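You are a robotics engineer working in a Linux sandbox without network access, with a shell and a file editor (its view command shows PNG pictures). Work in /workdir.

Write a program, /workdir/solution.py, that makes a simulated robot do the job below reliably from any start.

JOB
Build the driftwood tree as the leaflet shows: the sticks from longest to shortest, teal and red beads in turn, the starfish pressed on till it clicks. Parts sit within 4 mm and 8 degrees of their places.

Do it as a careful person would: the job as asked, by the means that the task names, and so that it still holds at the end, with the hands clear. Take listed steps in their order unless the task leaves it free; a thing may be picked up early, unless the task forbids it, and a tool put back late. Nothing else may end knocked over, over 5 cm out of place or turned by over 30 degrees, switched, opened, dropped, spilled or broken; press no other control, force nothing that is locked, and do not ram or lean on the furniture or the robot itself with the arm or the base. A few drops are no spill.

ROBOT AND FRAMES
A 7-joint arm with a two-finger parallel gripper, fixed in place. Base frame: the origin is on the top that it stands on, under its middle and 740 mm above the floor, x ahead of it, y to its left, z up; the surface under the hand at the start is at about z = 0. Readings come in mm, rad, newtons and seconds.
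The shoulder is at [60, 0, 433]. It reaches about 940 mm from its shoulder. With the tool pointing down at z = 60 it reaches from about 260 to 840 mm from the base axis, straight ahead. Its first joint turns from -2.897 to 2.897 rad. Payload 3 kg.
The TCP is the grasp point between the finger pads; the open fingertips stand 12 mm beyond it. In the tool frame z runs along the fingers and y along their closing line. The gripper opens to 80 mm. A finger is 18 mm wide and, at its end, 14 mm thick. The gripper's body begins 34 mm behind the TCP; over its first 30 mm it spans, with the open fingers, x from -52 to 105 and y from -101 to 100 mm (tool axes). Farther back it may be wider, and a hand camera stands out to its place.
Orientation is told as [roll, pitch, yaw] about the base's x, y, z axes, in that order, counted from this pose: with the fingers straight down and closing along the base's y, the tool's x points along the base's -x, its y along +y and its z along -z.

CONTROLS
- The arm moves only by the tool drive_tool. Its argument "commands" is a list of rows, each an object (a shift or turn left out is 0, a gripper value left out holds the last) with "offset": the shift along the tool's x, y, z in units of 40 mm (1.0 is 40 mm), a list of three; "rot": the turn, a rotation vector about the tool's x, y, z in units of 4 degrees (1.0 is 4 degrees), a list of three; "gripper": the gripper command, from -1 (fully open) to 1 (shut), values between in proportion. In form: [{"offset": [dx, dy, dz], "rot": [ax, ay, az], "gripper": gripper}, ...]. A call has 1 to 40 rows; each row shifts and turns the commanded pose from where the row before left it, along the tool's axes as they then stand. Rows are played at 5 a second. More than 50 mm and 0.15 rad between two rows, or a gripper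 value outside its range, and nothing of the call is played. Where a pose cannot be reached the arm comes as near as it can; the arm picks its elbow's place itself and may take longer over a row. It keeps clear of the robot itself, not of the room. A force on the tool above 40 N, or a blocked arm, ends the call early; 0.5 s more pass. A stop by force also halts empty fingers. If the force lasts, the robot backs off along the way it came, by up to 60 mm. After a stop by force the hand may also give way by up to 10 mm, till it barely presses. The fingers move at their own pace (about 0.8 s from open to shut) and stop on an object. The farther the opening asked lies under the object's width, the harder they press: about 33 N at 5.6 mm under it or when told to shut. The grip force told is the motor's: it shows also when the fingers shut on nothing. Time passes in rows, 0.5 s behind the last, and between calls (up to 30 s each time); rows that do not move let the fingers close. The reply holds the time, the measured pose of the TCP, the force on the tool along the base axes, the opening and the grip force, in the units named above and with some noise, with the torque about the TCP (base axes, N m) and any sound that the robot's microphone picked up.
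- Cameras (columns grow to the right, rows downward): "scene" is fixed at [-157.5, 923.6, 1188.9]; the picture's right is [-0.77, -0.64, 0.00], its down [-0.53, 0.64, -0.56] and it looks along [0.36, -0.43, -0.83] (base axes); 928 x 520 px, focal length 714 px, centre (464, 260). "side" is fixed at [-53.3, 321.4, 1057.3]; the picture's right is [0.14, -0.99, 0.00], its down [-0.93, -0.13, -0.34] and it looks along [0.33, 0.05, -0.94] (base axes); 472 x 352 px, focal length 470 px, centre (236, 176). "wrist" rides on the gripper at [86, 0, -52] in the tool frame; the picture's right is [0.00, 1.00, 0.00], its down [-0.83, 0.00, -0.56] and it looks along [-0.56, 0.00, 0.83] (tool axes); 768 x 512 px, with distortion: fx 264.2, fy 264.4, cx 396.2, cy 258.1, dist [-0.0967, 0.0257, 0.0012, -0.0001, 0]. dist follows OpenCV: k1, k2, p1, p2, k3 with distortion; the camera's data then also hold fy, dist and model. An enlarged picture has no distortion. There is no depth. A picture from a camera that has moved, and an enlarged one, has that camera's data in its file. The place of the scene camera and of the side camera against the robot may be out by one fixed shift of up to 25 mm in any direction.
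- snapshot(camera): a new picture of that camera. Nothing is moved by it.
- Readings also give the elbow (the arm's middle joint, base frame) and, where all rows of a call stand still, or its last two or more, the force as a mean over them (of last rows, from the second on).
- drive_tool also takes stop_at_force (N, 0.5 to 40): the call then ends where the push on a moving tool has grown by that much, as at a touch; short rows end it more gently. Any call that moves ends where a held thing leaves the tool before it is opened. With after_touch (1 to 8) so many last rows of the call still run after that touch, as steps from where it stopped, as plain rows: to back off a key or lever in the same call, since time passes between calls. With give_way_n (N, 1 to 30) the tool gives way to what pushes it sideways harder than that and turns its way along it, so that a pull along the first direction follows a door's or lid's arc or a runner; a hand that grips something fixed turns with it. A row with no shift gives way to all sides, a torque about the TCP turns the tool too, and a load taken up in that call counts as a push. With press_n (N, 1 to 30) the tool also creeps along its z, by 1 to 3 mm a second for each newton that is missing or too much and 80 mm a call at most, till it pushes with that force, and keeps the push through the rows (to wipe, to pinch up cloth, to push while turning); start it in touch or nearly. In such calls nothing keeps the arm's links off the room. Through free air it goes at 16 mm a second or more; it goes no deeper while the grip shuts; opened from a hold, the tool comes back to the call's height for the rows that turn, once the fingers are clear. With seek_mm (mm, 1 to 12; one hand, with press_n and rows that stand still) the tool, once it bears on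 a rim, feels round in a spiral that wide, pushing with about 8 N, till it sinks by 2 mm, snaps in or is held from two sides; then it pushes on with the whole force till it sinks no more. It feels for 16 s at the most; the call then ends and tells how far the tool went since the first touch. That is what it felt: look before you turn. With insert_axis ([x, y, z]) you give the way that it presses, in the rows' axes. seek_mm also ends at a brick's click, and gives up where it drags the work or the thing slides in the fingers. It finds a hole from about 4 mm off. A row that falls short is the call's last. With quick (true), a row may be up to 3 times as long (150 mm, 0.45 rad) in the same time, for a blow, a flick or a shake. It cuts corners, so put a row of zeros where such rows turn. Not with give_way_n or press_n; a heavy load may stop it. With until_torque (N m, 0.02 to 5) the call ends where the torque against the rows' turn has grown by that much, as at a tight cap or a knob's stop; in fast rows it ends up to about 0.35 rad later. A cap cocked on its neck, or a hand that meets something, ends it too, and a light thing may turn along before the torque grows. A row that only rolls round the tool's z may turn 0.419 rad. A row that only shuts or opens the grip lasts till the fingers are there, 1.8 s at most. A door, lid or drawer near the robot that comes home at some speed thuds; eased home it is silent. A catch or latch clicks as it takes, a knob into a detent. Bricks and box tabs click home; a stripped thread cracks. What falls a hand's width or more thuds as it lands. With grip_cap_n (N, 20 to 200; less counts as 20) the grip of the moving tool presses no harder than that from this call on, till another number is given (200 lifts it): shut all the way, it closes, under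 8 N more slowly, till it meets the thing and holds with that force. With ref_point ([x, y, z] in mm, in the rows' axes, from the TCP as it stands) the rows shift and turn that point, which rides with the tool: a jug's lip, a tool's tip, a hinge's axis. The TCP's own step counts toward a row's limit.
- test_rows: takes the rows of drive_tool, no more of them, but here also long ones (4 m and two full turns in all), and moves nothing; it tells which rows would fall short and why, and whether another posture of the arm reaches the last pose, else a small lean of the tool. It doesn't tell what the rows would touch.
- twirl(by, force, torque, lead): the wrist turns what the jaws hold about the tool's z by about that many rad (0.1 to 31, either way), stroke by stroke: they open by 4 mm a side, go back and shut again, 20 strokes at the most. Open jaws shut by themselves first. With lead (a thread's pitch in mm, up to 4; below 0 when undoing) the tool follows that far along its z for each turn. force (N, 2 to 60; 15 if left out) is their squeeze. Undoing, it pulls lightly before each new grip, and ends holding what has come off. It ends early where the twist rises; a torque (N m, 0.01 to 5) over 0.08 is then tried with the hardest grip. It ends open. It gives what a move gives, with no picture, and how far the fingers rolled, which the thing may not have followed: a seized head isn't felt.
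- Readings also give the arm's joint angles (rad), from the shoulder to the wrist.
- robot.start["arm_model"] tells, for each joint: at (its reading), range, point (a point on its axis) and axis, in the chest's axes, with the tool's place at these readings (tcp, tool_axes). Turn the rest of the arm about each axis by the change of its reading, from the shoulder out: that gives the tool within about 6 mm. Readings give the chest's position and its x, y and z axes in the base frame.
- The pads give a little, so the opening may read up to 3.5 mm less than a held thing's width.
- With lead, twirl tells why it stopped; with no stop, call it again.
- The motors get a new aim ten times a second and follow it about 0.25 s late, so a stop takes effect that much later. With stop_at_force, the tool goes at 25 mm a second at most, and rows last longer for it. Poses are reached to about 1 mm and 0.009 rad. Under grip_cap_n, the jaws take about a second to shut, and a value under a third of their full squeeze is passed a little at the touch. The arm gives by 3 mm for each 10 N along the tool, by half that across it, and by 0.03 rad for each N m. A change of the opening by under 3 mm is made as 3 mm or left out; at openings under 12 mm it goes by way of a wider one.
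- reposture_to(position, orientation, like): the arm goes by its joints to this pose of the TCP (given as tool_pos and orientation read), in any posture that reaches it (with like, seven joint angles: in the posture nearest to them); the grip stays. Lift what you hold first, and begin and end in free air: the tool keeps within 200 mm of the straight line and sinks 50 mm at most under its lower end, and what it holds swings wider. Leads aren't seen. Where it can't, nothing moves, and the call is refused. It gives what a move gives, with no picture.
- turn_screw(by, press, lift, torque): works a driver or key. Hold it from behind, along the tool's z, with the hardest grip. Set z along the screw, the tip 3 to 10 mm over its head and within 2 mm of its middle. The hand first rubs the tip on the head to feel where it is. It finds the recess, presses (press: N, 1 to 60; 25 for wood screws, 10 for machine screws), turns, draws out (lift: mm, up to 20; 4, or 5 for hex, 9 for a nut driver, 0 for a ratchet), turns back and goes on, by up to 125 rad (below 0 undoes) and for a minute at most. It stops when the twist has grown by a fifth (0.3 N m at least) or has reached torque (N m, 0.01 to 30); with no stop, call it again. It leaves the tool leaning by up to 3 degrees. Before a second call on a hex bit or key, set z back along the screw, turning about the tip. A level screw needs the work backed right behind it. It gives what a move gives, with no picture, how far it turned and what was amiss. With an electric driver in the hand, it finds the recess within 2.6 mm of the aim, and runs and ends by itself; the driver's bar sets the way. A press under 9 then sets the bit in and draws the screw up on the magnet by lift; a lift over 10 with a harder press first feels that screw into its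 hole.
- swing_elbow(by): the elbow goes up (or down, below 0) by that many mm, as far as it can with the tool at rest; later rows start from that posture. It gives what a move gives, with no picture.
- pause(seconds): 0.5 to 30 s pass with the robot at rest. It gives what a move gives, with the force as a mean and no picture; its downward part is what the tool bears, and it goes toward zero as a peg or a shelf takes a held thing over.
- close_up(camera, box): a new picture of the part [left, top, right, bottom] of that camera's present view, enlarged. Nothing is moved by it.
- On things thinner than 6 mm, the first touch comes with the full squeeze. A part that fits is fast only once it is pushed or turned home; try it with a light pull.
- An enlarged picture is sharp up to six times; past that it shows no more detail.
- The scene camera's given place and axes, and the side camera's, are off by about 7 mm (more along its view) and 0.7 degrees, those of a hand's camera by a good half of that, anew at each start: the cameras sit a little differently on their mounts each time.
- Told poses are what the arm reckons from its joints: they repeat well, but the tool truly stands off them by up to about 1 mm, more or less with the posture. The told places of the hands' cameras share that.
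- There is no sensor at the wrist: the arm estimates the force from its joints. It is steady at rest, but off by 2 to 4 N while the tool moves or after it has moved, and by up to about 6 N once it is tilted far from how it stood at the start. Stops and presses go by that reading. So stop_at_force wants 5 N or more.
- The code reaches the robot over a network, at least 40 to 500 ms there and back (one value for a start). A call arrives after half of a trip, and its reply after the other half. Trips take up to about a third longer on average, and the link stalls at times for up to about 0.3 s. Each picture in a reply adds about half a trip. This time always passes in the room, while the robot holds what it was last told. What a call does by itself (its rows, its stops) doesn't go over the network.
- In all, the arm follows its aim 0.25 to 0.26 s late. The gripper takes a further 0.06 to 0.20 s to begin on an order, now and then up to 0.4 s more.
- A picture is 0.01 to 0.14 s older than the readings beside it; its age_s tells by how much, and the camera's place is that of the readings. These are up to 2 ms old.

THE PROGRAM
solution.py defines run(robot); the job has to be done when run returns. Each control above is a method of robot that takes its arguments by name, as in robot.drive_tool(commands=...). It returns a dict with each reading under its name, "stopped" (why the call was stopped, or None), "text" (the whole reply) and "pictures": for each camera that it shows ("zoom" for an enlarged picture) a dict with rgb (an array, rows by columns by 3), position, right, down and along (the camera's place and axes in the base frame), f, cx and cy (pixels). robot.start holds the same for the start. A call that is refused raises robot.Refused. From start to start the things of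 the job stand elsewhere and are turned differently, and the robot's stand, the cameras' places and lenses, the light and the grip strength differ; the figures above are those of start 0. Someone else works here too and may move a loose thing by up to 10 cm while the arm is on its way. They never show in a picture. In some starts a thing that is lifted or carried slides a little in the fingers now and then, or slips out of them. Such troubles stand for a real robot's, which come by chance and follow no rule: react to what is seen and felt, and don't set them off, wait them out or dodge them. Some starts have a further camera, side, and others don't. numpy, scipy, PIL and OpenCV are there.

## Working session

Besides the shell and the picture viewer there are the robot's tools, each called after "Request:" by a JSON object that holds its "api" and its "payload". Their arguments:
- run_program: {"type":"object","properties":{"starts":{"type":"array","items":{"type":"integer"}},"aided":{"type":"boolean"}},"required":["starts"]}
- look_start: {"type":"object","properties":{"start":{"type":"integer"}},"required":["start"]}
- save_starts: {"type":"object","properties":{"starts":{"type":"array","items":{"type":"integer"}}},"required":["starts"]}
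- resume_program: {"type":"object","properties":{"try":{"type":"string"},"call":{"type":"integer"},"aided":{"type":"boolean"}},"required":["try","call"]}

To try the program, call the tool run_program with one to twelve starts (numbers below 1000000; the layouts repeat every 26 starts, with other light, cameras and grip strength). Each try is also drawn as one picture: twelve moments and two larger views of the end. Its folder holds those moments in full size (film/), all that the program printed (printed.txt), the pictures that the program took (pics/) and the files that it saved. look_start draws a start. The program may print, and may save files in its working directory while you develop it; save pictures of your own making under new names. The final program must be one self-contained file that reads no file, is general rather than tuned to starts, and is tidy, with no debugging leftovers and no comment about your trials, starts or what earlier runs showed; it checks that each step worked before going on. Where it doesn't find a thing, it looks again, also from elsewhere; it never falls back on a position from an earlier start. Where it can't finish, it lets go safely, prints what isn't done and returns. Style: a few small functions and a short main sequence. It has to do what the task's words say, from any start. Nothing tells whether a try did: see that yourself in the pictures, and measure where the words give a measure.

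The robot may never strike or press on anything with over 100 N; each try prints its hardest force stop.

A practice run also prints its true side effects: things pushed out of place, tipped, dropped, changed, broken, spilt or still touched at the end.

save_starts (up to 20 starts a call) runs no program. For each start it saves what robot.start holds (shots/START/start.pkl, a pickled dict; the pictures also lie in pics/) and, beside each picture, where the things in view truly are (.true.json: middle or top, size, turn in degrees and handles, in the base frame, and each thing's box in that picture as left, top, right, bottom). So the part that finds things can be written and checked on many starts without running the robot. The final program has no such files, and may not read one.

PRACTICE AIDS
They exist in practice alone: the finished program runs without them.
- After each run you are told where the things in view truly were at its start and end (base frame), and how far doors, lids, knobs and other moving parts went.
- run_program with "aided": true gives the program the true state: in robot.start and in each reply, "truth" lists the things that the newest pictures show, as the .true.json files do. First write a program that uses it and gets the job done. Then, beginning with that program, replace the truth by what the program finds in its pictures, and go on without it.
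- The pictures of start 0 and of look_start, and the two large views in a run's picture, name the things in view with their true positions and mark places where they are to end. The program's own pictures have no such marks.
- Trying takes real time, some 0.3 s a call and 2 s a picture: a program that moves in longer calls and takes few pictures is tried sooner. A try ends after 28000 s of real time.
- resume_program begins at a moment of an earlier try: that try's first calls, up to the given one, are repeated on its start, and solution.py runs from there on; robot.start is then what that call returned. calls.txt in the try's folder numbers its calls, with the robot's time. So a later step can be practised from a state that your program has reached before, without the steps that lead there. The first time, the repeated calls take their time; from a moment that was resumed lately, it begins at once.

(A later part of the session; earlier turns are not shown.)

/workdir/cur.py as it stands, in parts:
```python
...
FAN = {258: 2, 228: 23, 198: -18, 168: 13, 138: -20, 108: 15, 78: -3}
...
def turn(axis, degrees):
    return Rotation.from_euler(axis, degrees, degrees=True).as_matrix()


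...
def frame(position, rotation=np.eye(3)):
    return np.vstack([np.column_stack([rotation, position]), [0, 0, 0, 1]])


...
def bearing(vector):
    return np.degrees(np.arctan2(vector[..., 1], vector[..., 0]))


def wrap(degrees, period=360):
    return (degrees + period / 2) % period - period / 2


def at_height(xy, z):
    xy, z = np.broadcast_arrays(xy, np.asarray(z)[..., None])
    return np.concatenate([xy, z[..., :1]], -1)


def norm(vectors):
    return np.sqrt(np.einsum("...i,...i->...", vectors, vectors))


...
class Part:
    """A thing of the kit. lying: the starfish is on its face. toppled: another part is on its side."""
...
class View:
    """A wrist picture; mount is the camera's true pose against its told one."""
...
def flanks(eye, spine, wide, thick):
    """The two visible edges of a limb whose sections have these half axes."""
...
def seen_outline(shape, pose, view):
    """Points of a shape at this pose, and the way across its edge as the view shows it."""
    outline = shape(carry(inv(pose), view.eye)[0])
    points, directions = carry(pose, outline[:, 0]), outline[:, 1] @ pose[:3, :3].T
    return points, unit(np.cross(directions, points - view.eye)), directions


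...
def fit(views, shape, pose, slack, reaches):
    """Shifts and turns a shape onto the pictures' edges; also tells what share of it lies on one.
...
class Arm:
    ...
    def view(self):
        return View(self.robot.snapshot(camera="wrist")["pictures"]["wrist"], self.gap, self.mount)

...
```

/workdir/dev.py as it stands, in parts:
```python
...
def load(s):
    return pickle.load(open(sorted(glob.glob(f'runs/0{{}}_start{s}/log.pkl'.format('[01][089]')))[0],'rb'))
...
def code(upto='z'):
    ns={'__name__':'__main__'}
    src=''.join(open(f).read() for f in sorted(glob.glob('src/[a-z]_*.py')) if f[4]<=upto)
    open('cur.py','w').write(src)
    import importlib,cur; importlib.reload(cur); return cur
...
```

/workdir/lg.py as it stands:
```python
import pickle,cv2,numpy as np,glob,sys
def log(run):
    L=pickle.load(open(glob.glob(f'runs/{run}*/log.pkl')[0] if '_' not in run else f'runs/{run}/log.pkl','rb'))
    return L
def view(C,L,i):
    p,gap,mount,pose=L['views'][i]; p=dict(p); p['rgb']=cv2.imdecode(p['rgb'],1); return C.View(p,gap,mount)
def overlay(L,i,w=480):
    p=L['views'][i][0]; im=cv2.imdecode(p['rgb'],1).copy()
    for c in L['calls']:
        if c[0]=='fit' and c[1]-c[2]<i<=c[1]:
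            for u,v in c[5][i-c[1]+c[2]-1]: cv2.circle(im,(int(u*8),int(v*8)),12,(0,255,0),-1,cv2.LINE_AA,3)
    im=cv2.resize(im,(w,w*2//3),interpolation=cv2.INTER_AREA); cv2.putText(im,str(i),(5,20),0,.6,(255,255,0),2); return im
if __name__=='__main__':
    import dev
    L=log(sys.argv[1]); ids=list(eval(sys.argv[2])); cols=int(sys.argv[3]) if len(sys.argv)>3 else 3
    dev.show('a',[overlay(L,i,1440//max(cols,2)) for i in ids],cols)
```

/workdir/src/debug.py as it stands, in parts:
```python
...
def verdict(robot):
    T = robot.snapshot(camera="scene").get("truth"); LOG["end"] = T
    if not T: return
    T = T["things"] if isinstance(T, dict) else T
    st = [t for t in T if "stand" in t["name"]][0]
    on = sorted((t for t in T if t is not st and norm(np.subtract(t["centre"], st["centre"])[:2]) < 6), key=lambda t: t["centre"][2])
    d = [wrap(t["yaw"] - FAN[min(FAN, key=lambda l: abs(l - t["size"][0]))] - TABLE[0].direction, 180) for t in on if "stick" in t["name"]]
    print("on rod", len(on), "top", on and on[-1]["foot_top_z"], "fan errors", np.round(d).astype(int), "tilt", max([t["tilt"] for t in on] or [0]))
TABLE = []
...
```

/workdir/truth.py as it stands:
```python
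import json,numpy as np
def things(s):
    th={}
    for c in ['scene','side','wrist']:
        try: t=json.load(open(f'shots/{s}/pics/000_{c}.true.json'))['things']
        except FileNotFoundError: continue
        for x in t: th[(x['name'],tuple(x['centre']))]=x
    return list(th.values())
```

```bash
cd /workdir && cat src/b_view.py src/c_parts.py src/d_fit.py; cat dev.py
```

```text
# ---------------------------------------------------------------- pictures

class View:
    """A wrist picture; mount is the camera's true pose against its told one."""
    LENS = frame([87, 0, -53], turn("y", -34.22) @ turn("z", 90))

    def __init__(self, picture, gap, mount):
        self.picture, self.gap = picture, gap
        self.told = frame(picture["position"], np.stack([picture[k] for k in ("right", "down", "along")], 1))
        self.tool = self.told @ inv(self.LENS)
        self.axes, self.eye = (self.told @ mount)[:3, :3], (self.told @ mount)[:3, 3]
        self.rgb = picture["rgb"]

    def mounted(self, mount):
        return View(self.picture, self.gap, mount)

    def project(self, points):
        p, local = self.picture, (points - self.eye) @ self.axes
        x, y = np.clip(np.moveaxis(local[..., :2] / np.maximum(local[..., 2:], 1), -1, 0), -3, 3)
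        k1, k2, p1, p2, k3 = p.get("dist", np.zeros(5))
        r = x * x + y * y
        x, y = x * k + 2 * p1 * x * y + p2 * (r + 2 * x * x), y * k + 2 * p2 * x * y + p1 * (r + 2 * y * y)
        return np.stack([x * p["f"] + p["cx"], y * p.get("fy", p["f"]) + p["cy"]], -1) - 0.5

    def colours(self, points):
        uv = self.project(points).astype(np.float32).reshape(-1, points.shape[-2], 2)
        colours = cv2.remap(np.float32(self.rgb), uv, None, cv2.INTER_LINEAR, borderMode=cv2.BORDER_REPLICATE)
        return colours.reshape(points.shape)

    def logs(self, points):
        return np.log(self.colours(points) + 6)

    def sees(self, points):
        """Whether the points lie in the picture and are not hidden by the hand."""
        uv = self.project(points)
        seen = ((uv > 1) & (uv < np.array(self.rgb.shape[1::-1]) - 2)).all(-1)
        eye, rays = self.LENS[:3, 3], (points - self.eye) @ self.tool[:3, :3]
        for face in (10, 0, -10):
            hit = eye + rays * ((face - eye[0]) / np.minimum(rays[..., :1], -1e-3))
            out, z = np.abs(hit[..., 1]) - self.gap / 2, hit[..., 2]
            seen &= (z > -31) & ~((z < 16) & (out > -4) & (out < 20 + 0.7 * np.maximum(-z, 0)))
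        return seen

    def onto(self, points, z):
        """Where the rays through the points meet the height z."""
        rays = points - self.eye
        return (self.eye + rays * ((z - self.eye[2]) / rays[..., 2])[..., None])[..., :2]


def tint(colours):
    """Red against green, green against blue, and a little of the brightness."""
    return colours @ np.float32([[1, 0, 0.1], [-1, 1, 0.1], [0, -1, 0.1]])


class Plan:
    """A view laid flat on the table, with each spot's tint against that of the wood."""
    STEP, LEVEL = 1.5, 14.0

    def __init__(self, view):
        self.view, self.reach = view, 1.25 * view.eye[2] + 60
        strips = np.array_split(at_height(self.grid(), self.LEVEL), 20)
        self.seen = np.concatenate([view.sees(strip) & (norm((strip - view.eye)[..., :2]) < self.reach) for strip in strips])
        logs = np.concatenate([view.logs(strip) for strip in strips])
        self.light, tints = logs.mean(-1), cv2.GaussianBlur(tint(logs), (0, 0), 0.7)
        warmth = tints[..., :2].sum(-1)
        wood = np.median(tints[self.seen & (warmth > np.percentile(warmth[self.seen], 92) - 0.25)], 0)
        near = np.float32(self.seen & (norm((tints - wood)[..., :2]) < 0.2))[..., None]
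        spread = cv2.blur(np.dstack([(tints - wood) * near, near]), (61, 61))
        tints -= wood + spread[..., :3] / (spread[..., 3:] + 0.02)
        self.tint, self.wood = np.float16(tints), self.seen & (norm(tints[..., :2]) < 0.19)

    def grid(self):
        return square(self.view.eye[:2], self.reach, self.STEP)

    def at(self, layer, xy):
        index = np.clip(np.rint((xy - self.view.eye[:2] + self.reach) / self.STEP).astype(int), 0, len(layer) - 1)
        return layer[index[..., 0], index[..., 1]]

    def behind(self, layer, points):
        """The layer's values where points in space appear."""
        return self.at(layer, self.view.onto(points, self.LEVEL))


# ---------------------------------------------------------------- finding the parts

def hollowness(light, step):
    """By how much each spot of a grid is darker than all of a ring around it."""
    ring = np.rint(heading(np.arange(0, 360, 30)) * 6.8 / step).astype(int)
    return np.min([np.roll(light, shift, (0, 1)) for shift in ring], 0) - light


def dark_spots(plan):
    """The middles of all spots that are dark like a hole."""
    depth = hollowness(cv2.GaussianBlur(plan.light, (0, 0), 0.8), plan.STEP)
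    peaks = (depth == ndimage.maximum_filter(depth, 9)) & (depth > 0.4) & plan.seen
    for xy in plan.grid()[peaks & (cv2.blur(np.float32(plan.wood), (41, 41)) > 0.2)]:
        patch = square(xy, 6, plan.STEP)
        weight = np.maximum(plan.at(depth, patch) - 0.4 * plan.at(depth, xy), 0)
        yield np.tensordot(weight, patch) / weight.sum()


def greyish(plan, xy):
    return (norm(plan.at(plan.tint, xy)[..., :2] - TINT["stick"][:2]) < 0.19) & plan.at(plan.seen, xy)


def stick_at(plan, xy):
    """Direction and length of the stick that has its hole here, or None."""
    yaws, out = np.arange(0, 360, 2), np.arange(9, 150, 1.5)
    ahead, across = heading(yaws)[:, None, None], heading(yaws + 90)[:, None, None]
    strips = xy + ahead * out[:, None, None] + across * np.array([-5, 0, 5])[:, None]
    share = ndimage.uniform_filter1d(greyish(plan, strips).mean(-1), 5, axis=1)
    run = np.cumprod(share > 0.3, 1)
    both = (run * share).sum(1).reshape(2, -1)
    best = np.argmax(ndimage.gaussian_filter1d(both.min(0) + 0.3 * both.max(0), 1.5, mode="wrap"))
    ends = out[0] + 1.5 * run.sum(1)[[best, best + 90]]
    sides = xy + ahead[best] * np.linspace(-1, 1, 15)[:, None, None] * ends.min() + across[best] * [[-22], [22]]
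    if ends.min() < 30 or plan.at(plan.wood, sides).mean() < 0.5:
        return None
    body = square(0, ends.min() - 6, plan.STEP).reshape(-1, 2)
    body = body[np.abs(body @ heading(yaws[best] + 90)) < 19]
    body = body[greyish(plan, xy + body)]
    beyond = xy + heading(yaws[[best, best + 90]]) * (ends + np.array([[7], [10], [13]]))[..., None]
    ends = ends[plan.at(plan.wood, beyond).all(0)]
    length = 2 * ends.mean() - 4 if len(ends) and np.ptp(ends) < 12 else 0
    return (bearing(np.linalg.eigh(np.cov(body.T))[1][:, 1]), length) if length < 280 else None


def parts_in(plan):
    """The trunk, beads and sticks that a picture shows; a length of 0 is not known."""
    ring, found = heading(np.arange(0, 360, 20)), []
    for xy in dark_spots(plan):
        tints = plan.at(plan.tint, xy + 7 * ring)
        misfit = {kind: np.median(norm(tints - TINT[kind])) / norm(np.array(TINT[kind])) for kind in TINT}
        kind = min(misfit, key=misfit.get)
        if misfit[kind] > 0.5:
            continue
        if kind == "stick":
            shape = stick_at(plan, xy)
        else:
            shape = (0, 0) if plan.at(plan.wood, xy + (WIDTH[kind] / 2 + 10) * ring).mean() > 0.5 else None
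        if shape:
            found.append(Part(kind, plan.view.onto(at_height(xy, plan.LEVEL), HEIGHT[kind]), *shape))
    return found


def patches_like(plan, part, free):
    """The part, toppled, at each patch of its colour and size that lies on free spots and has wood around it."""
    colour, grid = np.array(TINT[part.kind]), plan.grid()
    labels, _ = ndimage.label(ndimage.binary_opening(free & plan.seen & (norm(plan.tint - colour) < norm(colour) / 2)))
    for label, box in enumerate(ndimage.find_objects(labels), 1):
        middle, size, angle = cv2.minAreaRect(np.float32(grid[box][labels[box] == label]))
        corners = cv2.boxPoints((middle, np.add(size, 18), angle))[[0, 1, 2, 3, 0]]
        if (-4 < min(size) - HEIGHT[part.kind] < 14 and -0.2 < max(size) / (part.length or WIDTH[part.kind]) - 1 < 0.3
                and plan.at(plan.wood, along(corners, 4)).mean() > 0.62):
            yield replace(part, xy=np.array(middle), yaw=angle + 90 * (size[1] > size[0]), toppled=True)



def relief(left, right):
    """Points above the table, from two views that lie side by side."""
    base, focal = right.eye - left.eye, 240
    ahead = left.axes[:, 2] - base * (left.axes[:, 2] @ base) / (base @ base)
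    axes = np.stack([base, np.cross(ahead, base), ahead])
    v, u = np.mgrid[-270:270, -480:420] / focal
    rays = np.dstack([u, v, np.ones_like(u)]) @ unit(axes)
    images = [np.uint8(np.clip(view.logs(view.eye + 100 * rays) * 70 - 140, 0, 255)) for view in (left, right)]
    matcher = cv2.StereoSGBM_create(0, 64, 5, 600, 4800, 1, 63, 15, 120, 1, cv2.STEREO_SGBM_MODE_HH)
    shift = matcher.compute(*images) / 16
    points = left.eye + rays * (focal * norm(base) / np.maximum(shift, 1))[..., None]
    return points[(points[..., 2] > 45) & (points[..., 2] < 330) & left.sees(points) & right.sees(points)]


# ---------------------------------------------------------------- outlines, as rows of point and direction

def circle(radius, z=0.0, count=48):
    angles = np.linspace(0, 360, count, False)
    return np.stack([at_height(radius * heading(angles), z), at_height(heading(angles + 90), 0)], 1)


def flanks(eye, spine, wide, thick):
    """The two visible edges of a limb whose sections have these half axes."""
    side = unit(np.cross(spine[-1] - spine[0], spine - eye))
    a, b = (wide * side).sum(1, keepdims=True), (thick * side).sum(1, keepdims=True)
    reach = (wide * a + thick * b) / np.hypot(a, b)
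    return np.concatenate([np.stack([edge, unit(np.gradient(edge, axis=0))], 1)
                           for edge in (spine + reach, (spine - reach)[::-1])])


SKIN = {kind: np.concatenate([circle(*ring)[:, 0] for ring in rings]) for kind, rings in PROFILE.items()}


def silhouette(kind, eye):
    """The edge of a bead or of the trunk against its background."""
    ray, rays = HEIGHT[kind] / 2 * Z - eye, SKIN[kind] - eye
    side = unit(np.cross(ray, Z))
    ways = heading(np.arange(0, 360, 2.5)) @ (side, np.cross(unit(ray), side))
    outmost = (rays * (ray @ ray / (rays @ ray))[:, None] @ ways.T).max(0)
    reach = outmost / np.maximum(ways[::3] @ ways.T, 1e-3)
    return np.stack([eye + ray + reach.min(1)[:, None] * ways[::3], np.cross(unit(ray), ways[reach.argmin(1)])], 1)


def upright_outline(kind, eye):
    """The upper mouth of the hole, and of a round part also the silhouette."""
    mouth = circle(HOLE_RADIUS, HEIGHT[kind])
    return np.concatenate([mouth, silhouette(kind, eye)]) if kind in PROFILE else mouth


def star_outline(eye):
    out, edges = np.linspace(16, 30, 6)[:, None], [circle(13, 0 if eye[2] < 0 else 1, 32)]
    for arm in at_height(heading(np.arange(0, 360, 72)), 0)[:, ::-1]:
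        across = np.cross(X, arm)
        edges += [flanks(eye, 34 * Z + out * arm, (11.6 - 0.25 * out) * across, (7.3 - 0.16 * out) * X),
                  [(34 * Z + 33.5 * arm, unit(np.cross(arm, eye - 34 * Z)))]]
    edges.append(flanks(eye, np.outer([9, 12, 15], Z), 8.5 * X, 8.5 * Y))
    return np.concatenate([*edges, circle(3.4 if eye[2] < -20 else 13, 0, 24)])


def seen_outline(shape, pose, view):
    """Points of a shape at this pose, and the way across its edge as the view shows it."""
    outline = shape(carry(inv(pose), view.eye)[0])
    points, directions = carry(pose, outline[:, 0]), outline[:, 1] @ pose[:3, :3].T
    return points, unit(np.cross(directions, points - view.eye)), directions


def edge_marks(view, shape, pose, reach):
    """The strongest edge within reach of each point of the outline, with a weight."""
    points, across, directions = seen_outline(shape, pose, view)
    steps = np.linspace(-reach - 1, reach + 1, 81)
    probes = points[:, None] + across[:, None] * steps[:, None]
    colours = np.mean([view.colours(probes + s * directions[:, None]) for s in np.linspace(-0.4, 0.4, 5)], 0)
    colours /= colours.mean((1, 2), keepdims=True) + 10
    slopes = norm(ndimage.gaussian_filter1d(colours, 2.5, axis=1, order=1)) / 0.02
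    slopes = np.tanh(slopes) * (slopes == ndimage.maximum_filter1d(slopes, 7, axis=1)) * np.exp(-0.5 * (steps / reach) ** 2)
    return probes[np.arange(len(points)), slopes.argmax(1)], across, slopes.max(1) * view.sees(points)


def fit(views, shape, pose, slack, reaches):
    """Shifts and turns a shape onto the pictures' edges; also tells what share of it lies on one.

    slack is how far it may be off, along and about the base's axes.
    """
    def moved(change):
        shift, twist = np.split(change * slack, 2)
        return frame(pose[:3, 3] + shift, spin(twist) @ pose[:3, :3])

    def misses(change):
        return np.concatenate([((seen_outline(shape, moved(change), view)[0] - places) * across).sum(1)
                               for view, (places, across, _) in zip(views, marks)])

    change = np.zeros(6)
    for reach in reaches:
        marks = [edge_marks(view, shape, moved(change), reach) for view in views]
        weight = np.concatenate([mark[2] for mark in marks])
        change = least_squares(lambda c: np.r_[misses(c) * weight * 4 / reach, 0.5 * c], change, loss="cauchy", ftol=1e-3).x
    return moved(change), np.mean((np.abs(misses(change)) < reaches[-1] / 3) * weight)


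def hole_fit(view, kind, pose, slack):
    """The pose of a part, looked for near this pose by the upper mouth of its hole; or None."""
    grid, top = square(0, 21, 0.3), HEIGHT[kind] * Z
    logs = cv2.GaussianBlur(view.logs(carry(pose, at_height(grid, HEIGHT[kind]))), (0, 0), 1)
    rings = np.rint(np.multiply.outer(HOLE_RADIUS + np.array([-0.8, 0.8]), heading(np.arange(0, 360, 15))) / 0.3)
    inner, outer = (np.array([np.roll(logs, shift, (0, 1)) for shift in ring]) for ring in rings.astype(int))
    apart, uneven = (np.minimum(norm(ring - outer.mean(0)), 0.5).mean(0) for ring in (inner, outer))
    score = (apart - uneven) * (norm(grid) < 15)
    mouth = pose @ frame(at_height(grid.reshape(-1, 2)[score.argmax()], 0) + top)
    leans = np.outer((0, -12, 12, -24, 24) if slack[3] else 0, view.tool[:3, 1] @ pose[:3, :3])
    starts = [frame(0.04 * (view.eye - mouth[:3, 3])) @ mouth, *(mouth @ frame(0 * Z, spin(lean)) for lean in leans)]
    pose, share = max((fit([view], partial(upright_outline, kind), start @ frame(-top), slack, (1, 0.6, 0.4))
                       for start in starts), key=lambda pair: pair[1])
    return pose if score.max() > 0.1 and share > 0.4 else None


def outline_fit(view, spot):
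    """How well the starfish or a round part fits a view near this spot of the table, and the spot where it does."""
    shape = star_outline if spot.kind == "star" else partial(silhouette if spot.toppled else upright_outline, spot.kind)
    pose, share = fit([view], shape, spot.pose(), np.array([4, 4, 0.3, 3, 3, 6]), (4, 2, 1))
    place = pose @ inv(spot.attitude())
    return share, replace(spot, xy=place[:2, 3], yaw=bearing(place[:2, 0]))


def stand_in(plan):
    """The stone as a pale disc with a round edge and wood around it, or None."""
    grey = np.float32(plan.seen & (norm(plan.tint - TINT["stick"]) < 0.2))[::2, ::2]
    eye, grid, found = plan.view.eye, plan.grid()[::2, ::2], []
    size = (eye[2] - plan.LEVEL) / (eye[2] - HEIGHT["stand"])
    radius = norm(square(0, 105 * size, 2 * plan.STEP)) / size
    disc, rim, ring = (np.float32(mask / mask.sum()) for mask in
                       (radius < 66, (radius > 70) & (radius < 76), (radius > 85) & (radius < 100)))
    wood = cv2.filter2D(np.float32(plan.wood[::2, ::2]), -1, ring)
    score = cv2.filter2D(grey, -1, disc - rim / 2) * (wood > 0.4) * (norm(grid - eye[:2]) < 0.8 * eye[2])
    for spot in grid[(score == ndimage.maximum_filter(score, 21)) & (score > 0.5)]:
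        pose = frame(at_height(plan.view.onto(at_height(spot, plan.LEVEL), HEIGHT["stand"]), 0))
        found.append(fit([plan.view], lambda eye: circle(69, 34, 72), pose, np.array([8, 8, 0, 0, 0, 0]), (8, 5, 3)))
    pose, share = max(found, key=lambda pair: pair[1], default=(None, 0))
    return Part("stand", pose[:2, 3]) if share > 0.33 else None


def rod_fit(views, xy, lowest):
    """Where the rod stands, by its flanks above the lowest height and its tip in views from two sides; or None."""
    def shaft(eye):
        return flanks(eye, np.outer(np.linspace(lowest - ROD_TOP, -4.5, 12), Z), ROD_RADIUS * X, ROD_RADIUS * Y)

    def tip(eye):
        z = np.linspace(-3, -0.7, 8)[:, None]
        return circle(1.15, 0, 16) if eye[2] > 25 else flanks(eye, z * Z, (1.15 - z / 2) * X, (1.15 - z / 2) * Y)

    shifts, score = at_height(square(0, 16, 0.5).reshape(-1, 2), 0), 1
    for view in views:
        points, across, _ = seen_outline(shaft, frame(at_height(xy, ROD_TOP)), view)
        inner, outer = (view.logs(points + side * across + shifts[:, None]) for side in (-0.5, 0.5))
        contrast = np.minimum(norm((inner - outer).reshape(len(shifts), 2, 4, 3, 3).mean(3)), 0.5).mean(2).min(1)
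        score = score * contrast * np.clip(0.1 + tint(inner - outer)[..., 1].mean(1), 0.02, 0.3)
    pose = frame(at_height(xy, ROD_TOP) + shifts[np.argmax(score)])
    pose, share = fit(views, shaft, pose, np.array([2, 2, 0, 0, 0, 0]), (0.8, 0.5))
    share += fit(views, tip, pose, np.array([0.5, 0.5, 1, 0, 0, 0]), (0.7, 0.4))[1]
    return pose[:2, 3] if share > 1 else None


def star_match(plan, star, shifts):
    """How well the starfish, moved by each of the shifts, explains a picture: pale pink arms, brass socket."""
    pose, shifts = star.pose(), at_height(shifts, 0)[:, None]
    points, across = (rows[32:97] for rows in seen_outline(star_outline, pose, plan.view)[:2])
    inner, outer = (plan.behind(plan.tint, points + side * across + shifts) for side in (-2, 2.5))
    warm = (norm(inner[..., :2] - (0, -0.06)) < 0.2) & (norm(outer[..., :2]) < 0.25)
    edges = np.clip((inner - outer) @ (1, -1, 2) / 0.2, -0.5, 1) * warm
    brass = plan.behind(plan.tint, carry(pose, np.outer([2, 6, 10], Z)) + shifts) @ (-1, 1, 0)
    return edges.mean(1) + 0.15 * np.clip(brass.max(1) / 0.25, 0, 1)


def star_in(plans, middle, half):
    """The starfish, looked for at the brassiest spots of an area, or None."""
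    grid, found = square(middle, half, 3), []
    seen, wood, brass = (sum(plan.behind(layer(plan), at_height(grid, 8)) * 1.0 for plan in plans) for layer in (
        lambda p: p.seen, lambda p: p.wood, lambda p: p.seen * np.clip(p.tint @ (-1, 1, 0) - 0.1, 0, 0.3)))
    brass = cv2.GaussianBlur(brass / (seen + 1), (0, 0), 1.5) * (cv2.blur(wood / (seen + 0.1), (31, 31)) > 0.45)
    brass *= (norm(grid - SHOULDER) < 880) & (grid[..., 0] > -250)
    brass *= brass == ndimage.maximum_filter(brass, 11)
    shifts = square(0, 10, 2).reshape(-1, 2)
    for spot in grid.reshape(-1, 2)[np.argsort(-brass.ravel())[:14]]:
        near = sorted((p for p in plans if p.at(p.seen, spot)), key=lambda p: norm(p.view.eye[:2] - spot))[:5]
        for yaw, lying in product(range(0, 360, 10), (True, False)):
            if near and (lying or yaw < 180):
                star = Part("star", spot - 8 * lying * heading(yaw), yaw, lying=lying)
                scores = sum(star_match(plan, star, shifts) for plan in near) / (len(near) + 0.1)
                found.append((scores.max(), replace(star, xy=star.xy + shifts[scores.argmax()])))
    score, star = max(found, key=lambda pair: pair[0], default=(0, None))
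    return star if score > 0.4 else None


import glob,pickle,cv2,numpy as np
from truth import things
def load(s):
    return pickle.load(open(sorted(glob.glob(f'runs/0{{}}_start{s}/log.pkl'.format('[01][089]')))[0],'rb'))
def project(p,P):
    d=P-p['position']; z=np.maximum(d@p['along'],1e-3); x=d@p['right']/z; y=d@p['down']/z
    if 'dist' in p:
        k1,k2,p1,p2,_=p['dist']; r=x*x+y*y; k=1+k1*r+k2*r*r
        x,y=x*k+2*p1*x*y+p2*(r+2*x*x), y*k+p1*(r+2*y*y)+2*p2*x*y
    return np.stack([x*p['f']+p['cx'],y*p.get('fy',p['f'])+p['cy']],-1)
def flat(p,c,half,res,z=0):
    g=np.arange(-half,half+res/2,res); X,Y=np.meshgrid(c[0]+g,c[1]+g,indexing='ij')
    uv=project(p,np.stack([X,Y,0*X+z],-1)).astype('f4')
    return cv2.remap(p['rgb'],uv[...,0],uv[...,1],cv2.INTER_CUBIC)
def show(name,ims,cols):
    ims=list(ims)
    while len(ims)%cols: ims.append(ims[0]*0)
    im=np.vstack([np.hstack(ims[i:i+cols]) for i in range(0,len(ims),cols)])
    cv2.imwrite(f'view/{name}.png',im[...,::-1] if im.ndim==3 else im)
def code(upto='z'):
    ns={'__name__':'__main__'}
    src=''.join(open(f).read() for f in sorted(glob.glob('src/[a-z]_*.py')) if f[4]<=upto)
    open('cur.py','w').write(src)
    import importlib,cur; importlib.reload(cur); return cur
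def load2(s):
    return pickle.load(open(sorted(glob.glob(f'runs/*_start{s}/log.pkl'),key=lambda f:f[5:8] not in PAIRS)[0],'rb'))
PAIRS=('010',)
def truth_parts(s):
    out=[]
    for t in things(s):
        n=t['name']; k={'stone tree stand':'stand','trunk piece':'trunk','driftwood stick':'stick','teal bead':'teal','red bead':'red'}.get(n)
        if k: out.append((k,np.array(t['centre'][:2],float),t))
    return out
def true_mount(C,s,pics):
    T=[t for t in truth_parts(s) if t[0]!='stand']; V=[C.View(p,80,np.eye(4)) for r,p in pics]; obs=[]
    for v in V:
        for q in C.parts_in(C.Plan(v)):
            d=[np.linalg.norm(q.xy-t[1]) for t in T]; i=np.argmin(d)
            if d[i]<22 and T[i][0]==q.kind: obs.append((v,v.project(np.r_[q.xy,C.HEIGHT[q.kind]]),np.r_[T[i][1],C.HEIGHT[q.kind]]))
    def res(m):
        for v in V: M=v.told@C.frame(m[:3],C.spin(m[3:])); v.eye,v.axes=M[:3,3],M[:3,:3]
        return np.concatenate([v.project(P)-uv for v,uv,P in obs])
    m=C.least_squares(res,np.zeros(6),loss='soft_l1',f_scale=.5).x
    return C.frame(m[:3],C.spin(m[3:]))
def six(M):
    from scipy.spatial.transform import Rotation as R
    return np.round(np.r_[M[:3,3],R.from_matrix(M[:3,:3]).as_rotvec(degrees=True)],2)
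def ray(v,uv):
    p=v.picture; d=v.axes@np.array([(uv[0]+.5-p['cx'])/p['f'],(uv[1]+.5-p['cy'])/p['f'],1]); return v.eye,d/np.linalg.norm(d)
def tri(rs):
    A=sum(np.eye(3)-np.outer(d,d) for e,d in rs); b=sum((np.eye(3)-np.outer(d,d))@e for e,d in rs); return np.linalg.solve(A,b)
```

```bash
cd /workdir && grep -n "sits" runs/024_start15/debug.txt | cut -c1-80 | tr '\n' ';'; python3 lg.py 024_start15 '[45,75,90,118]' 2
```

```text
68:  191.5 sits () -> True [0.4s, view 20];101:  318.1 sits () -> True [0.4s, view 30];129:  369.6 sits () -> True [0.5s, view 37];151:  440.0 sits () -> True [0.5s, view 45];179:  491.5 sits () -> True [0.5s, view 52];201:  557.4 sits () -> True [0.5s, view 60];228:  620.5 sits () -> True [0.5s, view 67];250:  678.8 sits () -> True [0.5s, view 75];278:  752.7 sits () -> True [0.4s, view 82];300:  817.7 sits () -> True [0.4s, view 90];327:  884.6 sits () -> True [0.5s, view 97];346:  941.5 sits () -> True [0.4s, view 104];373:  998.2 sits () -> True [0.4s, view 111];392: 1056.4 sits () -> True [0.5s, view 118];419: 1110.9 sits () -> True [0.4s, view 125];
```

View /workdir/view/a.png

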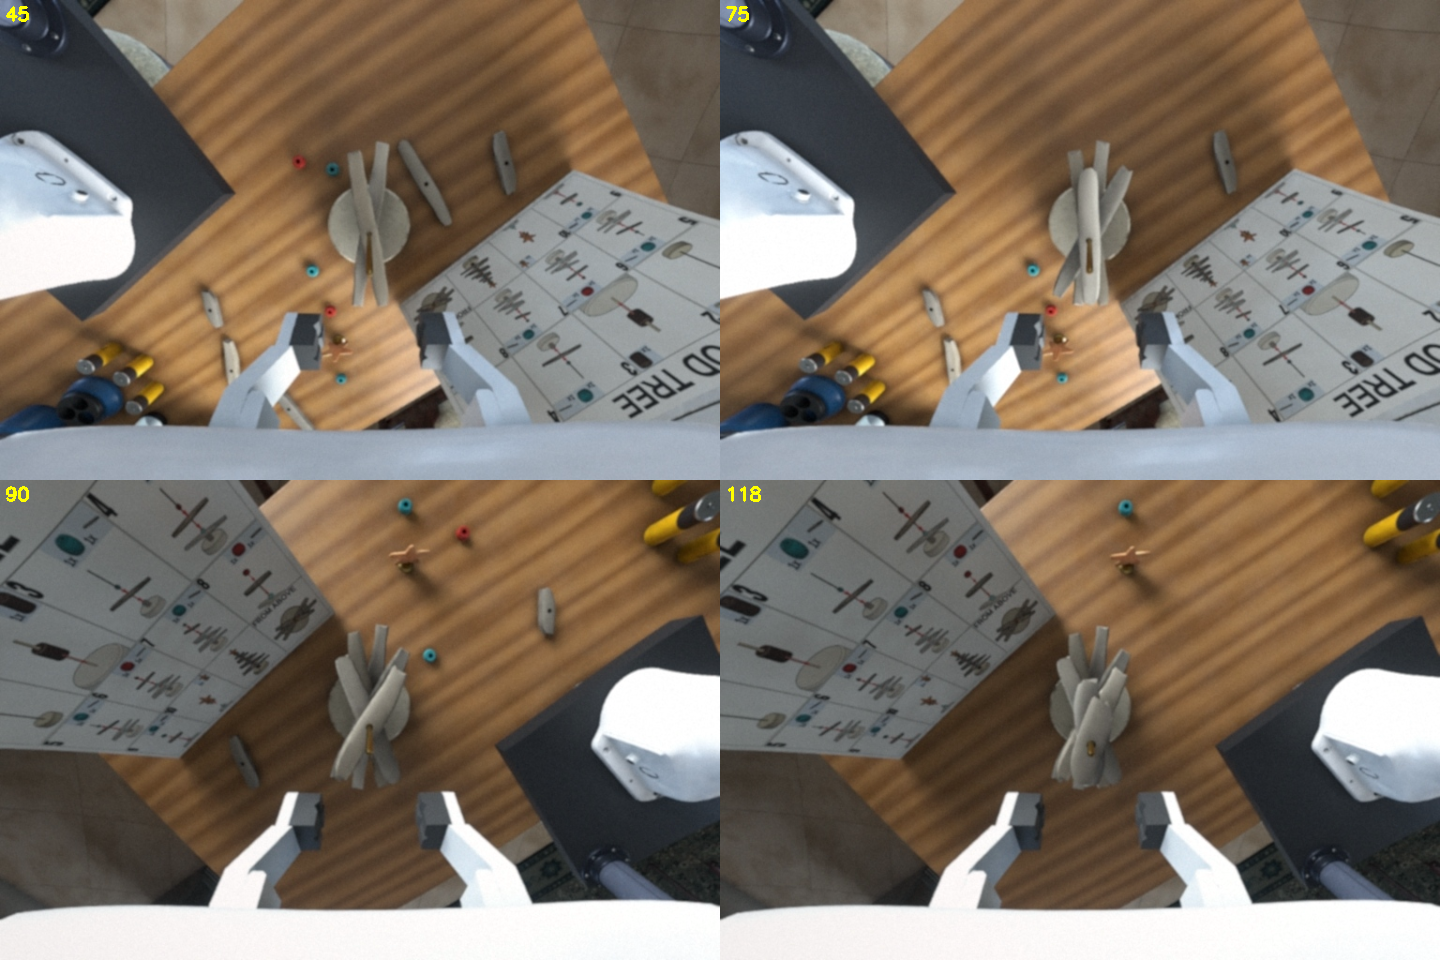

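```bash
cd /workdir && cat > t12.py <<'EOF'
import dev,lg,numpy as np,glob,re,pickle,os,sys
C=dev.code(); from cur import *
if not os.path.exists('fanset.pkl'):
    S=[]
    for d in sorted(glob.glob('runs/0[12]*_start*')):
        run=d[5:]
        if run<'019' or not os.path.exists(d+'/log.pkl') or not os.path.exists(d+'/debug.txt'): continue
        txt=open(d+'/debug.txt').read()
        vs=[int(v) for v in re.findall(r'sits \(\) -> True \[.*view (\d+)\]',txt)]
        if not vs: continue
        L=lg.log(run)
        for v in vs:
            T=L['truth'].get(v)
            if not T: continue
            st=[t for t in T if 'stand' in t['name']]
            if not st: continue
            on=sorted((t for t in T if t is not st[0] and norm(np.subtract(t['centre'],st[0]['centre'])[:2])<6),key=lambda t:t['centre'][2])
            if on and 'stick' in on[-1]['name']:
                m=re.findall(r'rod_fit \(\) -> \[ *([-\d.]+) +([-\d.]+) *\] \[.*view (\d+)\]',txt)
                xy=[np.array([float(a),float(b)]) for a,b,c in m if int(c)<v][-1]
                S.append((run,v,L['views'][v],on[-1],xy))
    pickle.dump(S,open('fanset.pkl','wb'))
S=pickle.load(open('fanset.pkl','rb')); print(len(S))
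def stick_outline(length,eye):
    x=np.linspace(-1,1,21)[:,None]*(1-10/length)
    return flanks(eye,x*length/2*X+7.5*Z,(13.5-4*x**2)*Y,7.5*Z)
def stick_yaw(view,stick,z):
    def score(yaw):
        points,across,_=seen_outline(partial(stick_outline,stick.length),frame(at_height(stick.xy,z),turn('z',yaw)),view)
        steps=np.linspace(-3,3,7)[:,None,None]
        logs=view.logs(points+steps*across)
        e=np.minimum(norm(logs[2:]-logs[:-2]).max(0),CAP)
        return e.mean()
    yaws=np.arange(0,180,1.0)
    sc=np.array([score(y) for y in yaws])
    return yaws[sc.argmax()],sc
CAP=float(sys.argv[1]) if len(sys.argv)>1 else .2
E={}
for run,v,(p,gap,mount,pose),t,xy in S:
    p=dict(p); p['rgb']=cv2.imdecode(p['rgb'],1); view=View(p,gap,mount)
    st=Part('stick',xy,0,min(FAN,key=lambda l:abs(l-t['size'][0])))
    y,sc=stick_yaw(view,st,t['foot_top_z'][0])
    E.setdefault(st.length,[]).append(int(round(wrap(y-t['yaw'],180))))
for l in E: print(l,E[l])
EOF
python3 - .2 < t12.py
```

```text
111
258 [1, 1, 1, 1, 1, 1, 2, 2, 2, 1, 3, 1, 1, 2, 1, 1]
228 [-2, -2, -1, -2, -1, -2, -2, -3, -2, -2, -1, -2, -2, -2, -1, -2]
198 [2, 3, 0, 2, 2, 0, 3, 2, 1, 1, 2, 2, 1, 3, 1, 1]
168 [-3, -3, -1, -3, -1, -3, -4, -3, -1, -1, 0, -1, 1, -2, -2, -3]
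138 [4, 2, 5, 1, 3, 3, 2, 1, 3, 2, 4, 5, 3, 5, 4, 4]
108 [-5, -1, -3, -1, -3, -2, -2, -5, -3, -4, -4, -3, -1, -9, -2, -4]
78 [0, 2, 4, 6, 2, 0, -2, -1, 0, 0, 4, 7, 7, 6, 1]
```

```bash
cd /workdir && cat > solution.py <<'EOF'
def run(robot):
    r = robot.snapshot(camera="wrist")
    T = robot.snapshot(camera="scene")["truth"]
    print(r["tool_pos"], r["finger_gap"], [(t["size"][0], t["yaw"], t["tilt"]) for t in T if "stick" in t["name"] and t["centre"][2] > 40])
EOF
```

```text
(no output)
```

Request:
{"api": "resume_program", "payload": {"try": "024_start15", "call": 349, "aided": true}}

```text
start 15: the program crashed; ended at 693 s after 2 calls; force stops 0; side effects: drift stick is still touched; picture: runs/026_start15/film.png
truly, at the start (base frame, mm): stone tree stand middle [317.0, 348.0, 137.0], turned -90.0 degrees; trunk piece middle [582.0, 164.0, 14.0], turned -161.0 degrees; driftwood stick middle [172.0, 569.0, 8.0], turned -1.0 degrees; teal bead middle [323.0, 210.0, 7.0], turned -58.0 degrees; driftwood stick middle [245.0, 125.0, 8.0], turned 9.0 degrees; red bead middle [457.0, 46.0, 7.0], turned 180.0 degrees; driftwood stick middle [343.0, 752.0, 8.0], turned -17.0 degrees; teal bead middle [202.0, 354.0, 7.0], turned 139.0 degrees; driftwood stick middle [319.0, 470.0, 8.0], turned -2.0 degrees; red bead middle [409.0, 184.0, 7.0], turned 38.0 degrees; driftwood stick middle [391.0, -75.0, 8.0], turned -41.0 degrees; teal bead middle [290.0, 251.0, 7.0], turned 0.0 degrees; driftwood stick middle [373.0, 608.0, 8.0], turned -15.0 degrees; red bead middle [156.0, 315.0, 7.0], turned 41.0 degrees; driftwood stick middle [264.0, -9.0, 8.0], turned -31.0 degrees; teal bead middle [548.0, 101.0, 7.0], turned -66.0 degrees
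truly, at the end (base frame, mm): stone tree stand middle [317.0, 348.0, 137.0], turned -90.0 degrees; trunk piece middle [318.0, 347.0, 49.0], turned -113.0 degrees; driftwood stick middle [316.0, 348.0, 70.0], turned 133.0 degrees; teal bead middle [323.0, 210.0, 7.0], turned -58.0 degrees; driftwood stick middle [317.0, 348.0, 98.0], turned -24.0 degrees; red bead middle [457.0, 46.0, 7.0], turned 180.0 degrees; driftwood stick middle [317.0, 348.0, 126.0], turned -67.0 degrees; teal bead middle [317.0, 348.0, 140.0], turned 16.0 degrees; driftwood stick middle [317.0, 348.0, 156.0], turned -11.0 degrees; red bead middle [409.0, 184.0, 7.0], turned 38.0 degrees; driftwood stick middle [391.0, -75.0, 8.0], turned -41.0 degrees; driftwood stick middle [373.0, 608.0, 8.0], turned -15.0 degrees; driftwood stick middle [264.0, -9.0, 8.0], turned -31.0 degrees; teal bead middle [548.0, 101.0, 7.0], turned -66.0 degrees; starfish topper middle [473.0, 153.0, 34.0], turned -120.0 degrees; leaflet middle [567.0, 512.0, 133.0], turned -87.0 degrees
Traceback (most recent call last):
  File "solution.py", line 4, in run
    print(r["tool_pos"], r["finger_gap"], [(t["size"][0], t["yaw"], t["tilt"]) for t in T if "stick" in t["name"] and t["centre"][2] > 40])
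          ~^^^^^^^^^^^^
KeyError: 'tool_pos'
```

```bash
cd /workdir && cat > solution.py <<'EOF'
def run(robot):
    print(robot.start["tool_pos"], robot.start["finger_gap"], robot.start["wrist_force"])
    robot.snapshot(camera="wrist")
    T = robot.snapshot(camera="scene")["truth"]
    print([(t["size"][0], t["centre"], t["yaw"], t["tilt"]) for t in T if "stick" in t["name"] and t["centre"][2] > 40])
EOF
```

```text
(no output)
```

Request:
{"api": "resume_program", "payload": {"try": "024_start15", "call": 347, "aided": true}}

```text
start 15: the program ran to its end; ended at 689 s after 2 calls; force stops 0; side effects: none; picture: runs/027_start15/film.png
truly, at the start (base frame, mm): stone tree stand middle [317.0, 348.0, 137.0], turned -90.0 degrees; trunk piece middle [582.0, 164.0, 14.0], turned -161.0 degrees; driftwood stick middle [172.0, 569.0, 8.0], turned -1.0 degrees; teal bead middle [323.0, 210.0, 7.0], turned -58.0 degrees; driftwood stick middle [245.0, 125.0, 8.0], turned 9.0 degrees; red bead middle [457.0, 46.0, 7.0], turned 180.0 degrees; driftwood stick middle [343.0, 752.0, 8.0], turned -17.0 degrees; teal bead middle [202.0, 354.0, 7.0], turned 139.0 degrees; driftwood stick middle [319.0, 470.0, 8.0], turned -2.0 degrees; red bead middle [409.0, 184.0, 7.0], turned 38.0 degrees; driftwood stick middle [391.0, -75.0, 8.0], turned -41.0 degrees; teal bead middle [290.0, 251.0, 7.0], turned 0.0 degrees; driftwood stick middle [373.0, 608.0, 8.0], turned -15.0 degrees; red bead middle [156.0, 315.0, 7.0], turned 41.0 degrees; driftwood stick middle [264.0, -9.0, 8.0], turned -31.0 degrees; teal bead middle [548.0, 101.0, 7.0], turned -66.0 degrees
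truly, at the end (base frame, mm): stone tree stand middle [317.0, 348.0, 137.0], turned -90.0 degrees; trunk piece middle [318.0, 347.0, 49.0], turned -113.0 degrees; driftwood stick middle [316.0, 348.0, 70.0], turned 133.0 degrees; teal bead middle [323.0, 210.0, 7.0], turned -58.0 degrees; driftwood stick middle [317.0, 348.0, 98.0], turned -24.0 degrees; red bead middle [457.0, 46.0, 7.0], turned 180.0 degrees; driftwood stick middle [317.0, 348.0, 126.0], turned -67.0 degrees; driftwood stick middle [316.0, 347.0, 154.0], turned -34.0 degrees; red bead middle [409.0, 184.0, 7.0], turned 38.0 degrees; driftwood stick middle [391.0, -75.0, 8.0], turned -41.0 degrees; driftwood stick middle [373.0, 608.0, 8.0], turned -15.0 degrees; driftwood stick middle [264.0, -9.0, 8.0], turned -31.0 degrees; teal bead middle [548.0, 101.0, 7.0], turned -66.0 degrees; starfish topper middle [473.0, 153.0, 34.0], turned -120.0 degrees; leaflet middle [567.0, 512.0, 133.0], turned -87.0 degrees
[368.3, 311.0, 165.2] 69.9 [3.4, 3.2, 0.8]
[(258.0, [316.0, 348.0, 70.0], 133.0, 0), (228.0, [317.0, 348.0, 98.0], -24.0, 0), (198.0, [317.0, 348.0, 126.0], -67.0, 0), (168.0, [316.0, 347.0, 154.0], -34.0, 0)]
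```

Request:
{"api": "resume_program", "payload": {"try": "024_start15", "call": 348, "aided": true}}

```text
start 15: the program ran to its end; ended at 691 s after 2 calls; force stops 0; side effects: drift stick is still touched; picture: runs/028_start15/film.png
truly, at the start (base frame, mm): stone tree stand middle [317.0, 348.0, 137.0], turned -90.0 degrees; trunk piece middle [582.0, 164.0, 14.0], turned -161.0 degrees; driftwood stick middle [172.0, 569.0, 8.0], turned -1.0 degrees; teal bead middle [323.0, 210.0, 7.0], turned -58.0 degrees; driftwood stick middle [245.0, 125.0, 8.0], turned 9.0 degrees; red bead middle [457.0, 46.0, 7.0], turned 180.0 degrees; driftwood stick middle [343.0, 752.0, 8.0], turned -17.0 degrees; teal bead middle [202.0, 354.0, 7.0], turned 139.0 degrees; driftwood stick middle [319.0, 470.0, 8.0], turned -2.0 degrees; red bead middle [409.0, 184.0, 7.0], turned 38.0 degrees; driftwood stick middle [391.0, -75.0, 8.0], turned -41.0 degrees; teal bead middle [290.0, 251.0, 7.0], turned 0.0 degrees; driftwood stick middle [373.0, 608.0, 8.0], turned -15.0 degrees; red bead middle [156.0, 315.0, 7.0], turned 41.0 degrees; driftwood stick middle [264.0, -9.0, 8.0], turned -31.0 degrees; teal bead middle [548.0, 101.0, 7.0], turned -66.0 degrees
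truly, at the end (base frame, mm): stone tree stand middle [317.0, 348.0, 137.0], turned -90.0 degrees; trunk piece middle [318.0, 347.0, 49.0], turned -113.0 degrees; driftwood stick middle [316.0, 348.0, 70.0], turned 133.0 degrees; teal bead middle [323.0, 210.0, 7.0], turned -58.0 degrees; driftwood stick middle [317.0, 348.0, 98.0], turned -24.0 degrees; red bead middle [457.0, 46.0, 7.0], turned 180.0 degrees; driftwood stick middle [317.0, 348.0, 126.0], turned -67.0 degrees; teal bead middle [317.0, 349.0, 140.0], turned 10.0 degrees; driftwood stick middle [317.0, 348.0, 156.0], turned -28.0 degrees; red bead middle [409.0, 184.0, 7.0], turned 38.0 degrees; driftwood stick middle [391.0, -75.0, 8.0], turned -41.0 degrees; driftwood stick middle [373.0, 608.0, 8.0], turned -15.0 degrees; driftwood stick middle [264.0, -9.0, 8.0], turned -31.0 degrees; teal bead middle [548.0, 101.0, 7.0], turned -66.0 degrees; starfish topper middle [473.0, 153.0, 34.0], turned -120.0 degrees; leaflet middle [567.0, 512.0, 133.0], turned -87.0 degrees
[368.9, 310.7, 166.0] 0.0 [1.5, 0.8, 2.9]
[(258.0, [316.0, 348.0, 70.0], 133.0, 0), (228.0, [317.0, 348.0, 98.0], -24.0, 0), (198.0, [317.0, 348.0, 126.0], -67.0, 0), (168.0, [317.0, 348.0, 156.0], -28.0, 11)]
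```

```bash
cd /workdir && python3 - <<'EOF'
s=open('t12.py').read()
i=s.index('def stick_outline')
s=s[:i]+'''
def stick_outline(length,eye):
    x=np.linspace(-1,1,21)[:,None]*(1-10/length)
    return flanks(eye,x*length/2*X+7.5*Z,(13.5-TAPER*x**2)*Y,7.5*Z)
def stick_yaw(view,stick,z):
    shape=partial(stick_outline,stick.length)
    def score(pose):
        points,across,_=seen_outline(shape,pose,view)
        logs=view.logs(points+np.linspace(-3,3,7)[:,None,None]*across)
        return np.minimum(norm(logs[2:]-logs[:-2]).max(0),CAP).mean()
    pose=max((frame(at_height(stick.xy,z),turn('z',yaw)) for yaw in range(0,180,2)),key=score)
    y0=bearing(pose[:2,0])
    pose,share=fit([view],shape,pose,np.array([1,1,0,0,0,8]),REACH)
    return y0,bearing(pose[:2,0])
V=[]
for run,v,(p,gap,mount,pose),t,xy in S:
    p=dict(p); p['rgb']=cv2.imdecode(p['rgb'],1); V.append((View(p,gap,mount),t,xy))
for CAP,TAPER,REACH in ((.2,4,(4,3)),(.2,4,(3,2)),(.2,5,(5,4)),(.2,3,(4,3)),(.3,5,(4,3)),(.2,6,(4,3))):
  E={}
  for view,t,xy in V:
    st=Part('stick',xy,0,min(FAN,key=lambda l:abs(l-t['size'][0])))
    y=stick_yaw(view,st,t['foot_top_z'][0])
    E.setdefault(st.length,[]).append(wrap(np.array(y)-t['yaw'],180))
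  print(CAP,TAPER,REACH)
  for l in E: e=np.array(E[l]); print('  ',l,np.round(e.mean(0),1),np.round(e.std(0),1),np.round([e[:,1].min(),e[:,1].max()],1))
'''
open('t12.py','w').write(s)
EOF
python3 - < t12.py
```

```text
111
0.2 4 (4, 3)
   258 [1.1 1.2] [0.3 0.3] [0.8 2. ]
   228 [-2.1 -1.6] [0.7 0.4] [-2.1 -0.7]
   198 [1.5 1.2] [0.9 0.3] [0.7 1.8]
   168 [-1.9 -1.4] [1.3 0.4] [-2.2 -0.4]
   138 [3.6 2.7] [0.8 0.6] [1.6 4.2]
   108 [-3.4 -2.8] [1.5 0.6] [-3.7 -2. ]
   78 [2.4 2.4] [2.9 0.9] [0.4 3.9]
0.2 4 (3, 2)
   258 [1.1 1.1] [0.3 0.3] [0.7 2. ]
   228 [-2.1 -1.6] [0.7 0.4] [-2.2 -0.7]
   198 [1.5 1.2] [0.9 0.3] [0.6 1.8]
   168 [-1.9 -1.3] [1.3 0.4] [-2.1 -0.2]
   138 [3.6 2.6] [0.8 0.7] [1.5 3.9]
   108 [-3.4 -2.8] [1.5 0.6] [-3.7 -2. ]
   78 [2.4 2.5] [2.9 1. ] [0.2 4.7]
0.2 5 (5, 4)
   258 [1.1 1.3] [0.3 0.3] [0.9 1.9]
   228 [-2.  -1.5] [0.7 0.4] [-2.1 -0.9]
   198 [1.4 1.4] [0.9 0.3] [0.6 2. ]
   168 [-2.2 -1.3] [1.  0.4] [-1.9 -0.5]
   138 [3.6 3. ] [0.9 0.9] [2.  5.5]
   108 [-3.1 -2.7] [1.5 0.9] [-4.2 -1.3]
   78 [2.4 2.7] [1.9 1.1] [0.6 5.1]
0.2 3 (4, 3)
   258 [1.1 1. ] [0.3 0.4] [0.5 1.8]
   228 [-1.8 -1.4] [1.  0.4] [-2.1 -0.6]
   198 [1.6 1.1] [1.  0.3] [0.7 1.7]
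   168 [-1.7 -1.3] [0.8 0.4] [-2.2 -0.5]
   138 [3.2 2.5] [1.3 0.7] [1.5 4.4]
   108 [-3.1 -2.5] [2.  0.4] [-3.1 -1.7]
   78 [2.  1.5] [3.5 1.8] [-3.8  4.2]
0.3 5 (4, 3)
   258 [1.1 1.3] [0.3 0.3] [0.9 1.9]
   228 [-1.9 -1.5] [0.7 0.4] [-2.  -0.9]
   198 [1.3 1.3] [0.6 0.3] [0.5 2. ]
   168 [-2.1 -1.2] [0.9 0.3] [-1.8 -0.4]
   138 [3.3 2.9] [0.9 0.8] [1.9 4.4]
   108 [-2.6 -2.6] [1.1 0.9] [-4.  -1.2]
   78 [2.5 2.7] [1.6 1.1] [1.1 5.1]
0.2 6 (4, 3)
   258 [1.2 1.2] [0.6 0.3] [0.8 1.7]
   228 [-1.8 -1.3] [0.8 0.4] [-1.9 -0.7]
   198 [1.4 1.3] [0.7 0.4] [0.3 2. ]
   168 [-2.1 -1.2] [0.7 0.4] [-1.9 -0.5]
   138 [3.4 2.7] [1. 1.] [1.7 5.3]
   108 [-3.1 -2.4] [1.1 1.3] [-4.7 -0.3]
   78 [2.4 2.4] [2.5 1.7] [0.2 5.9]
```

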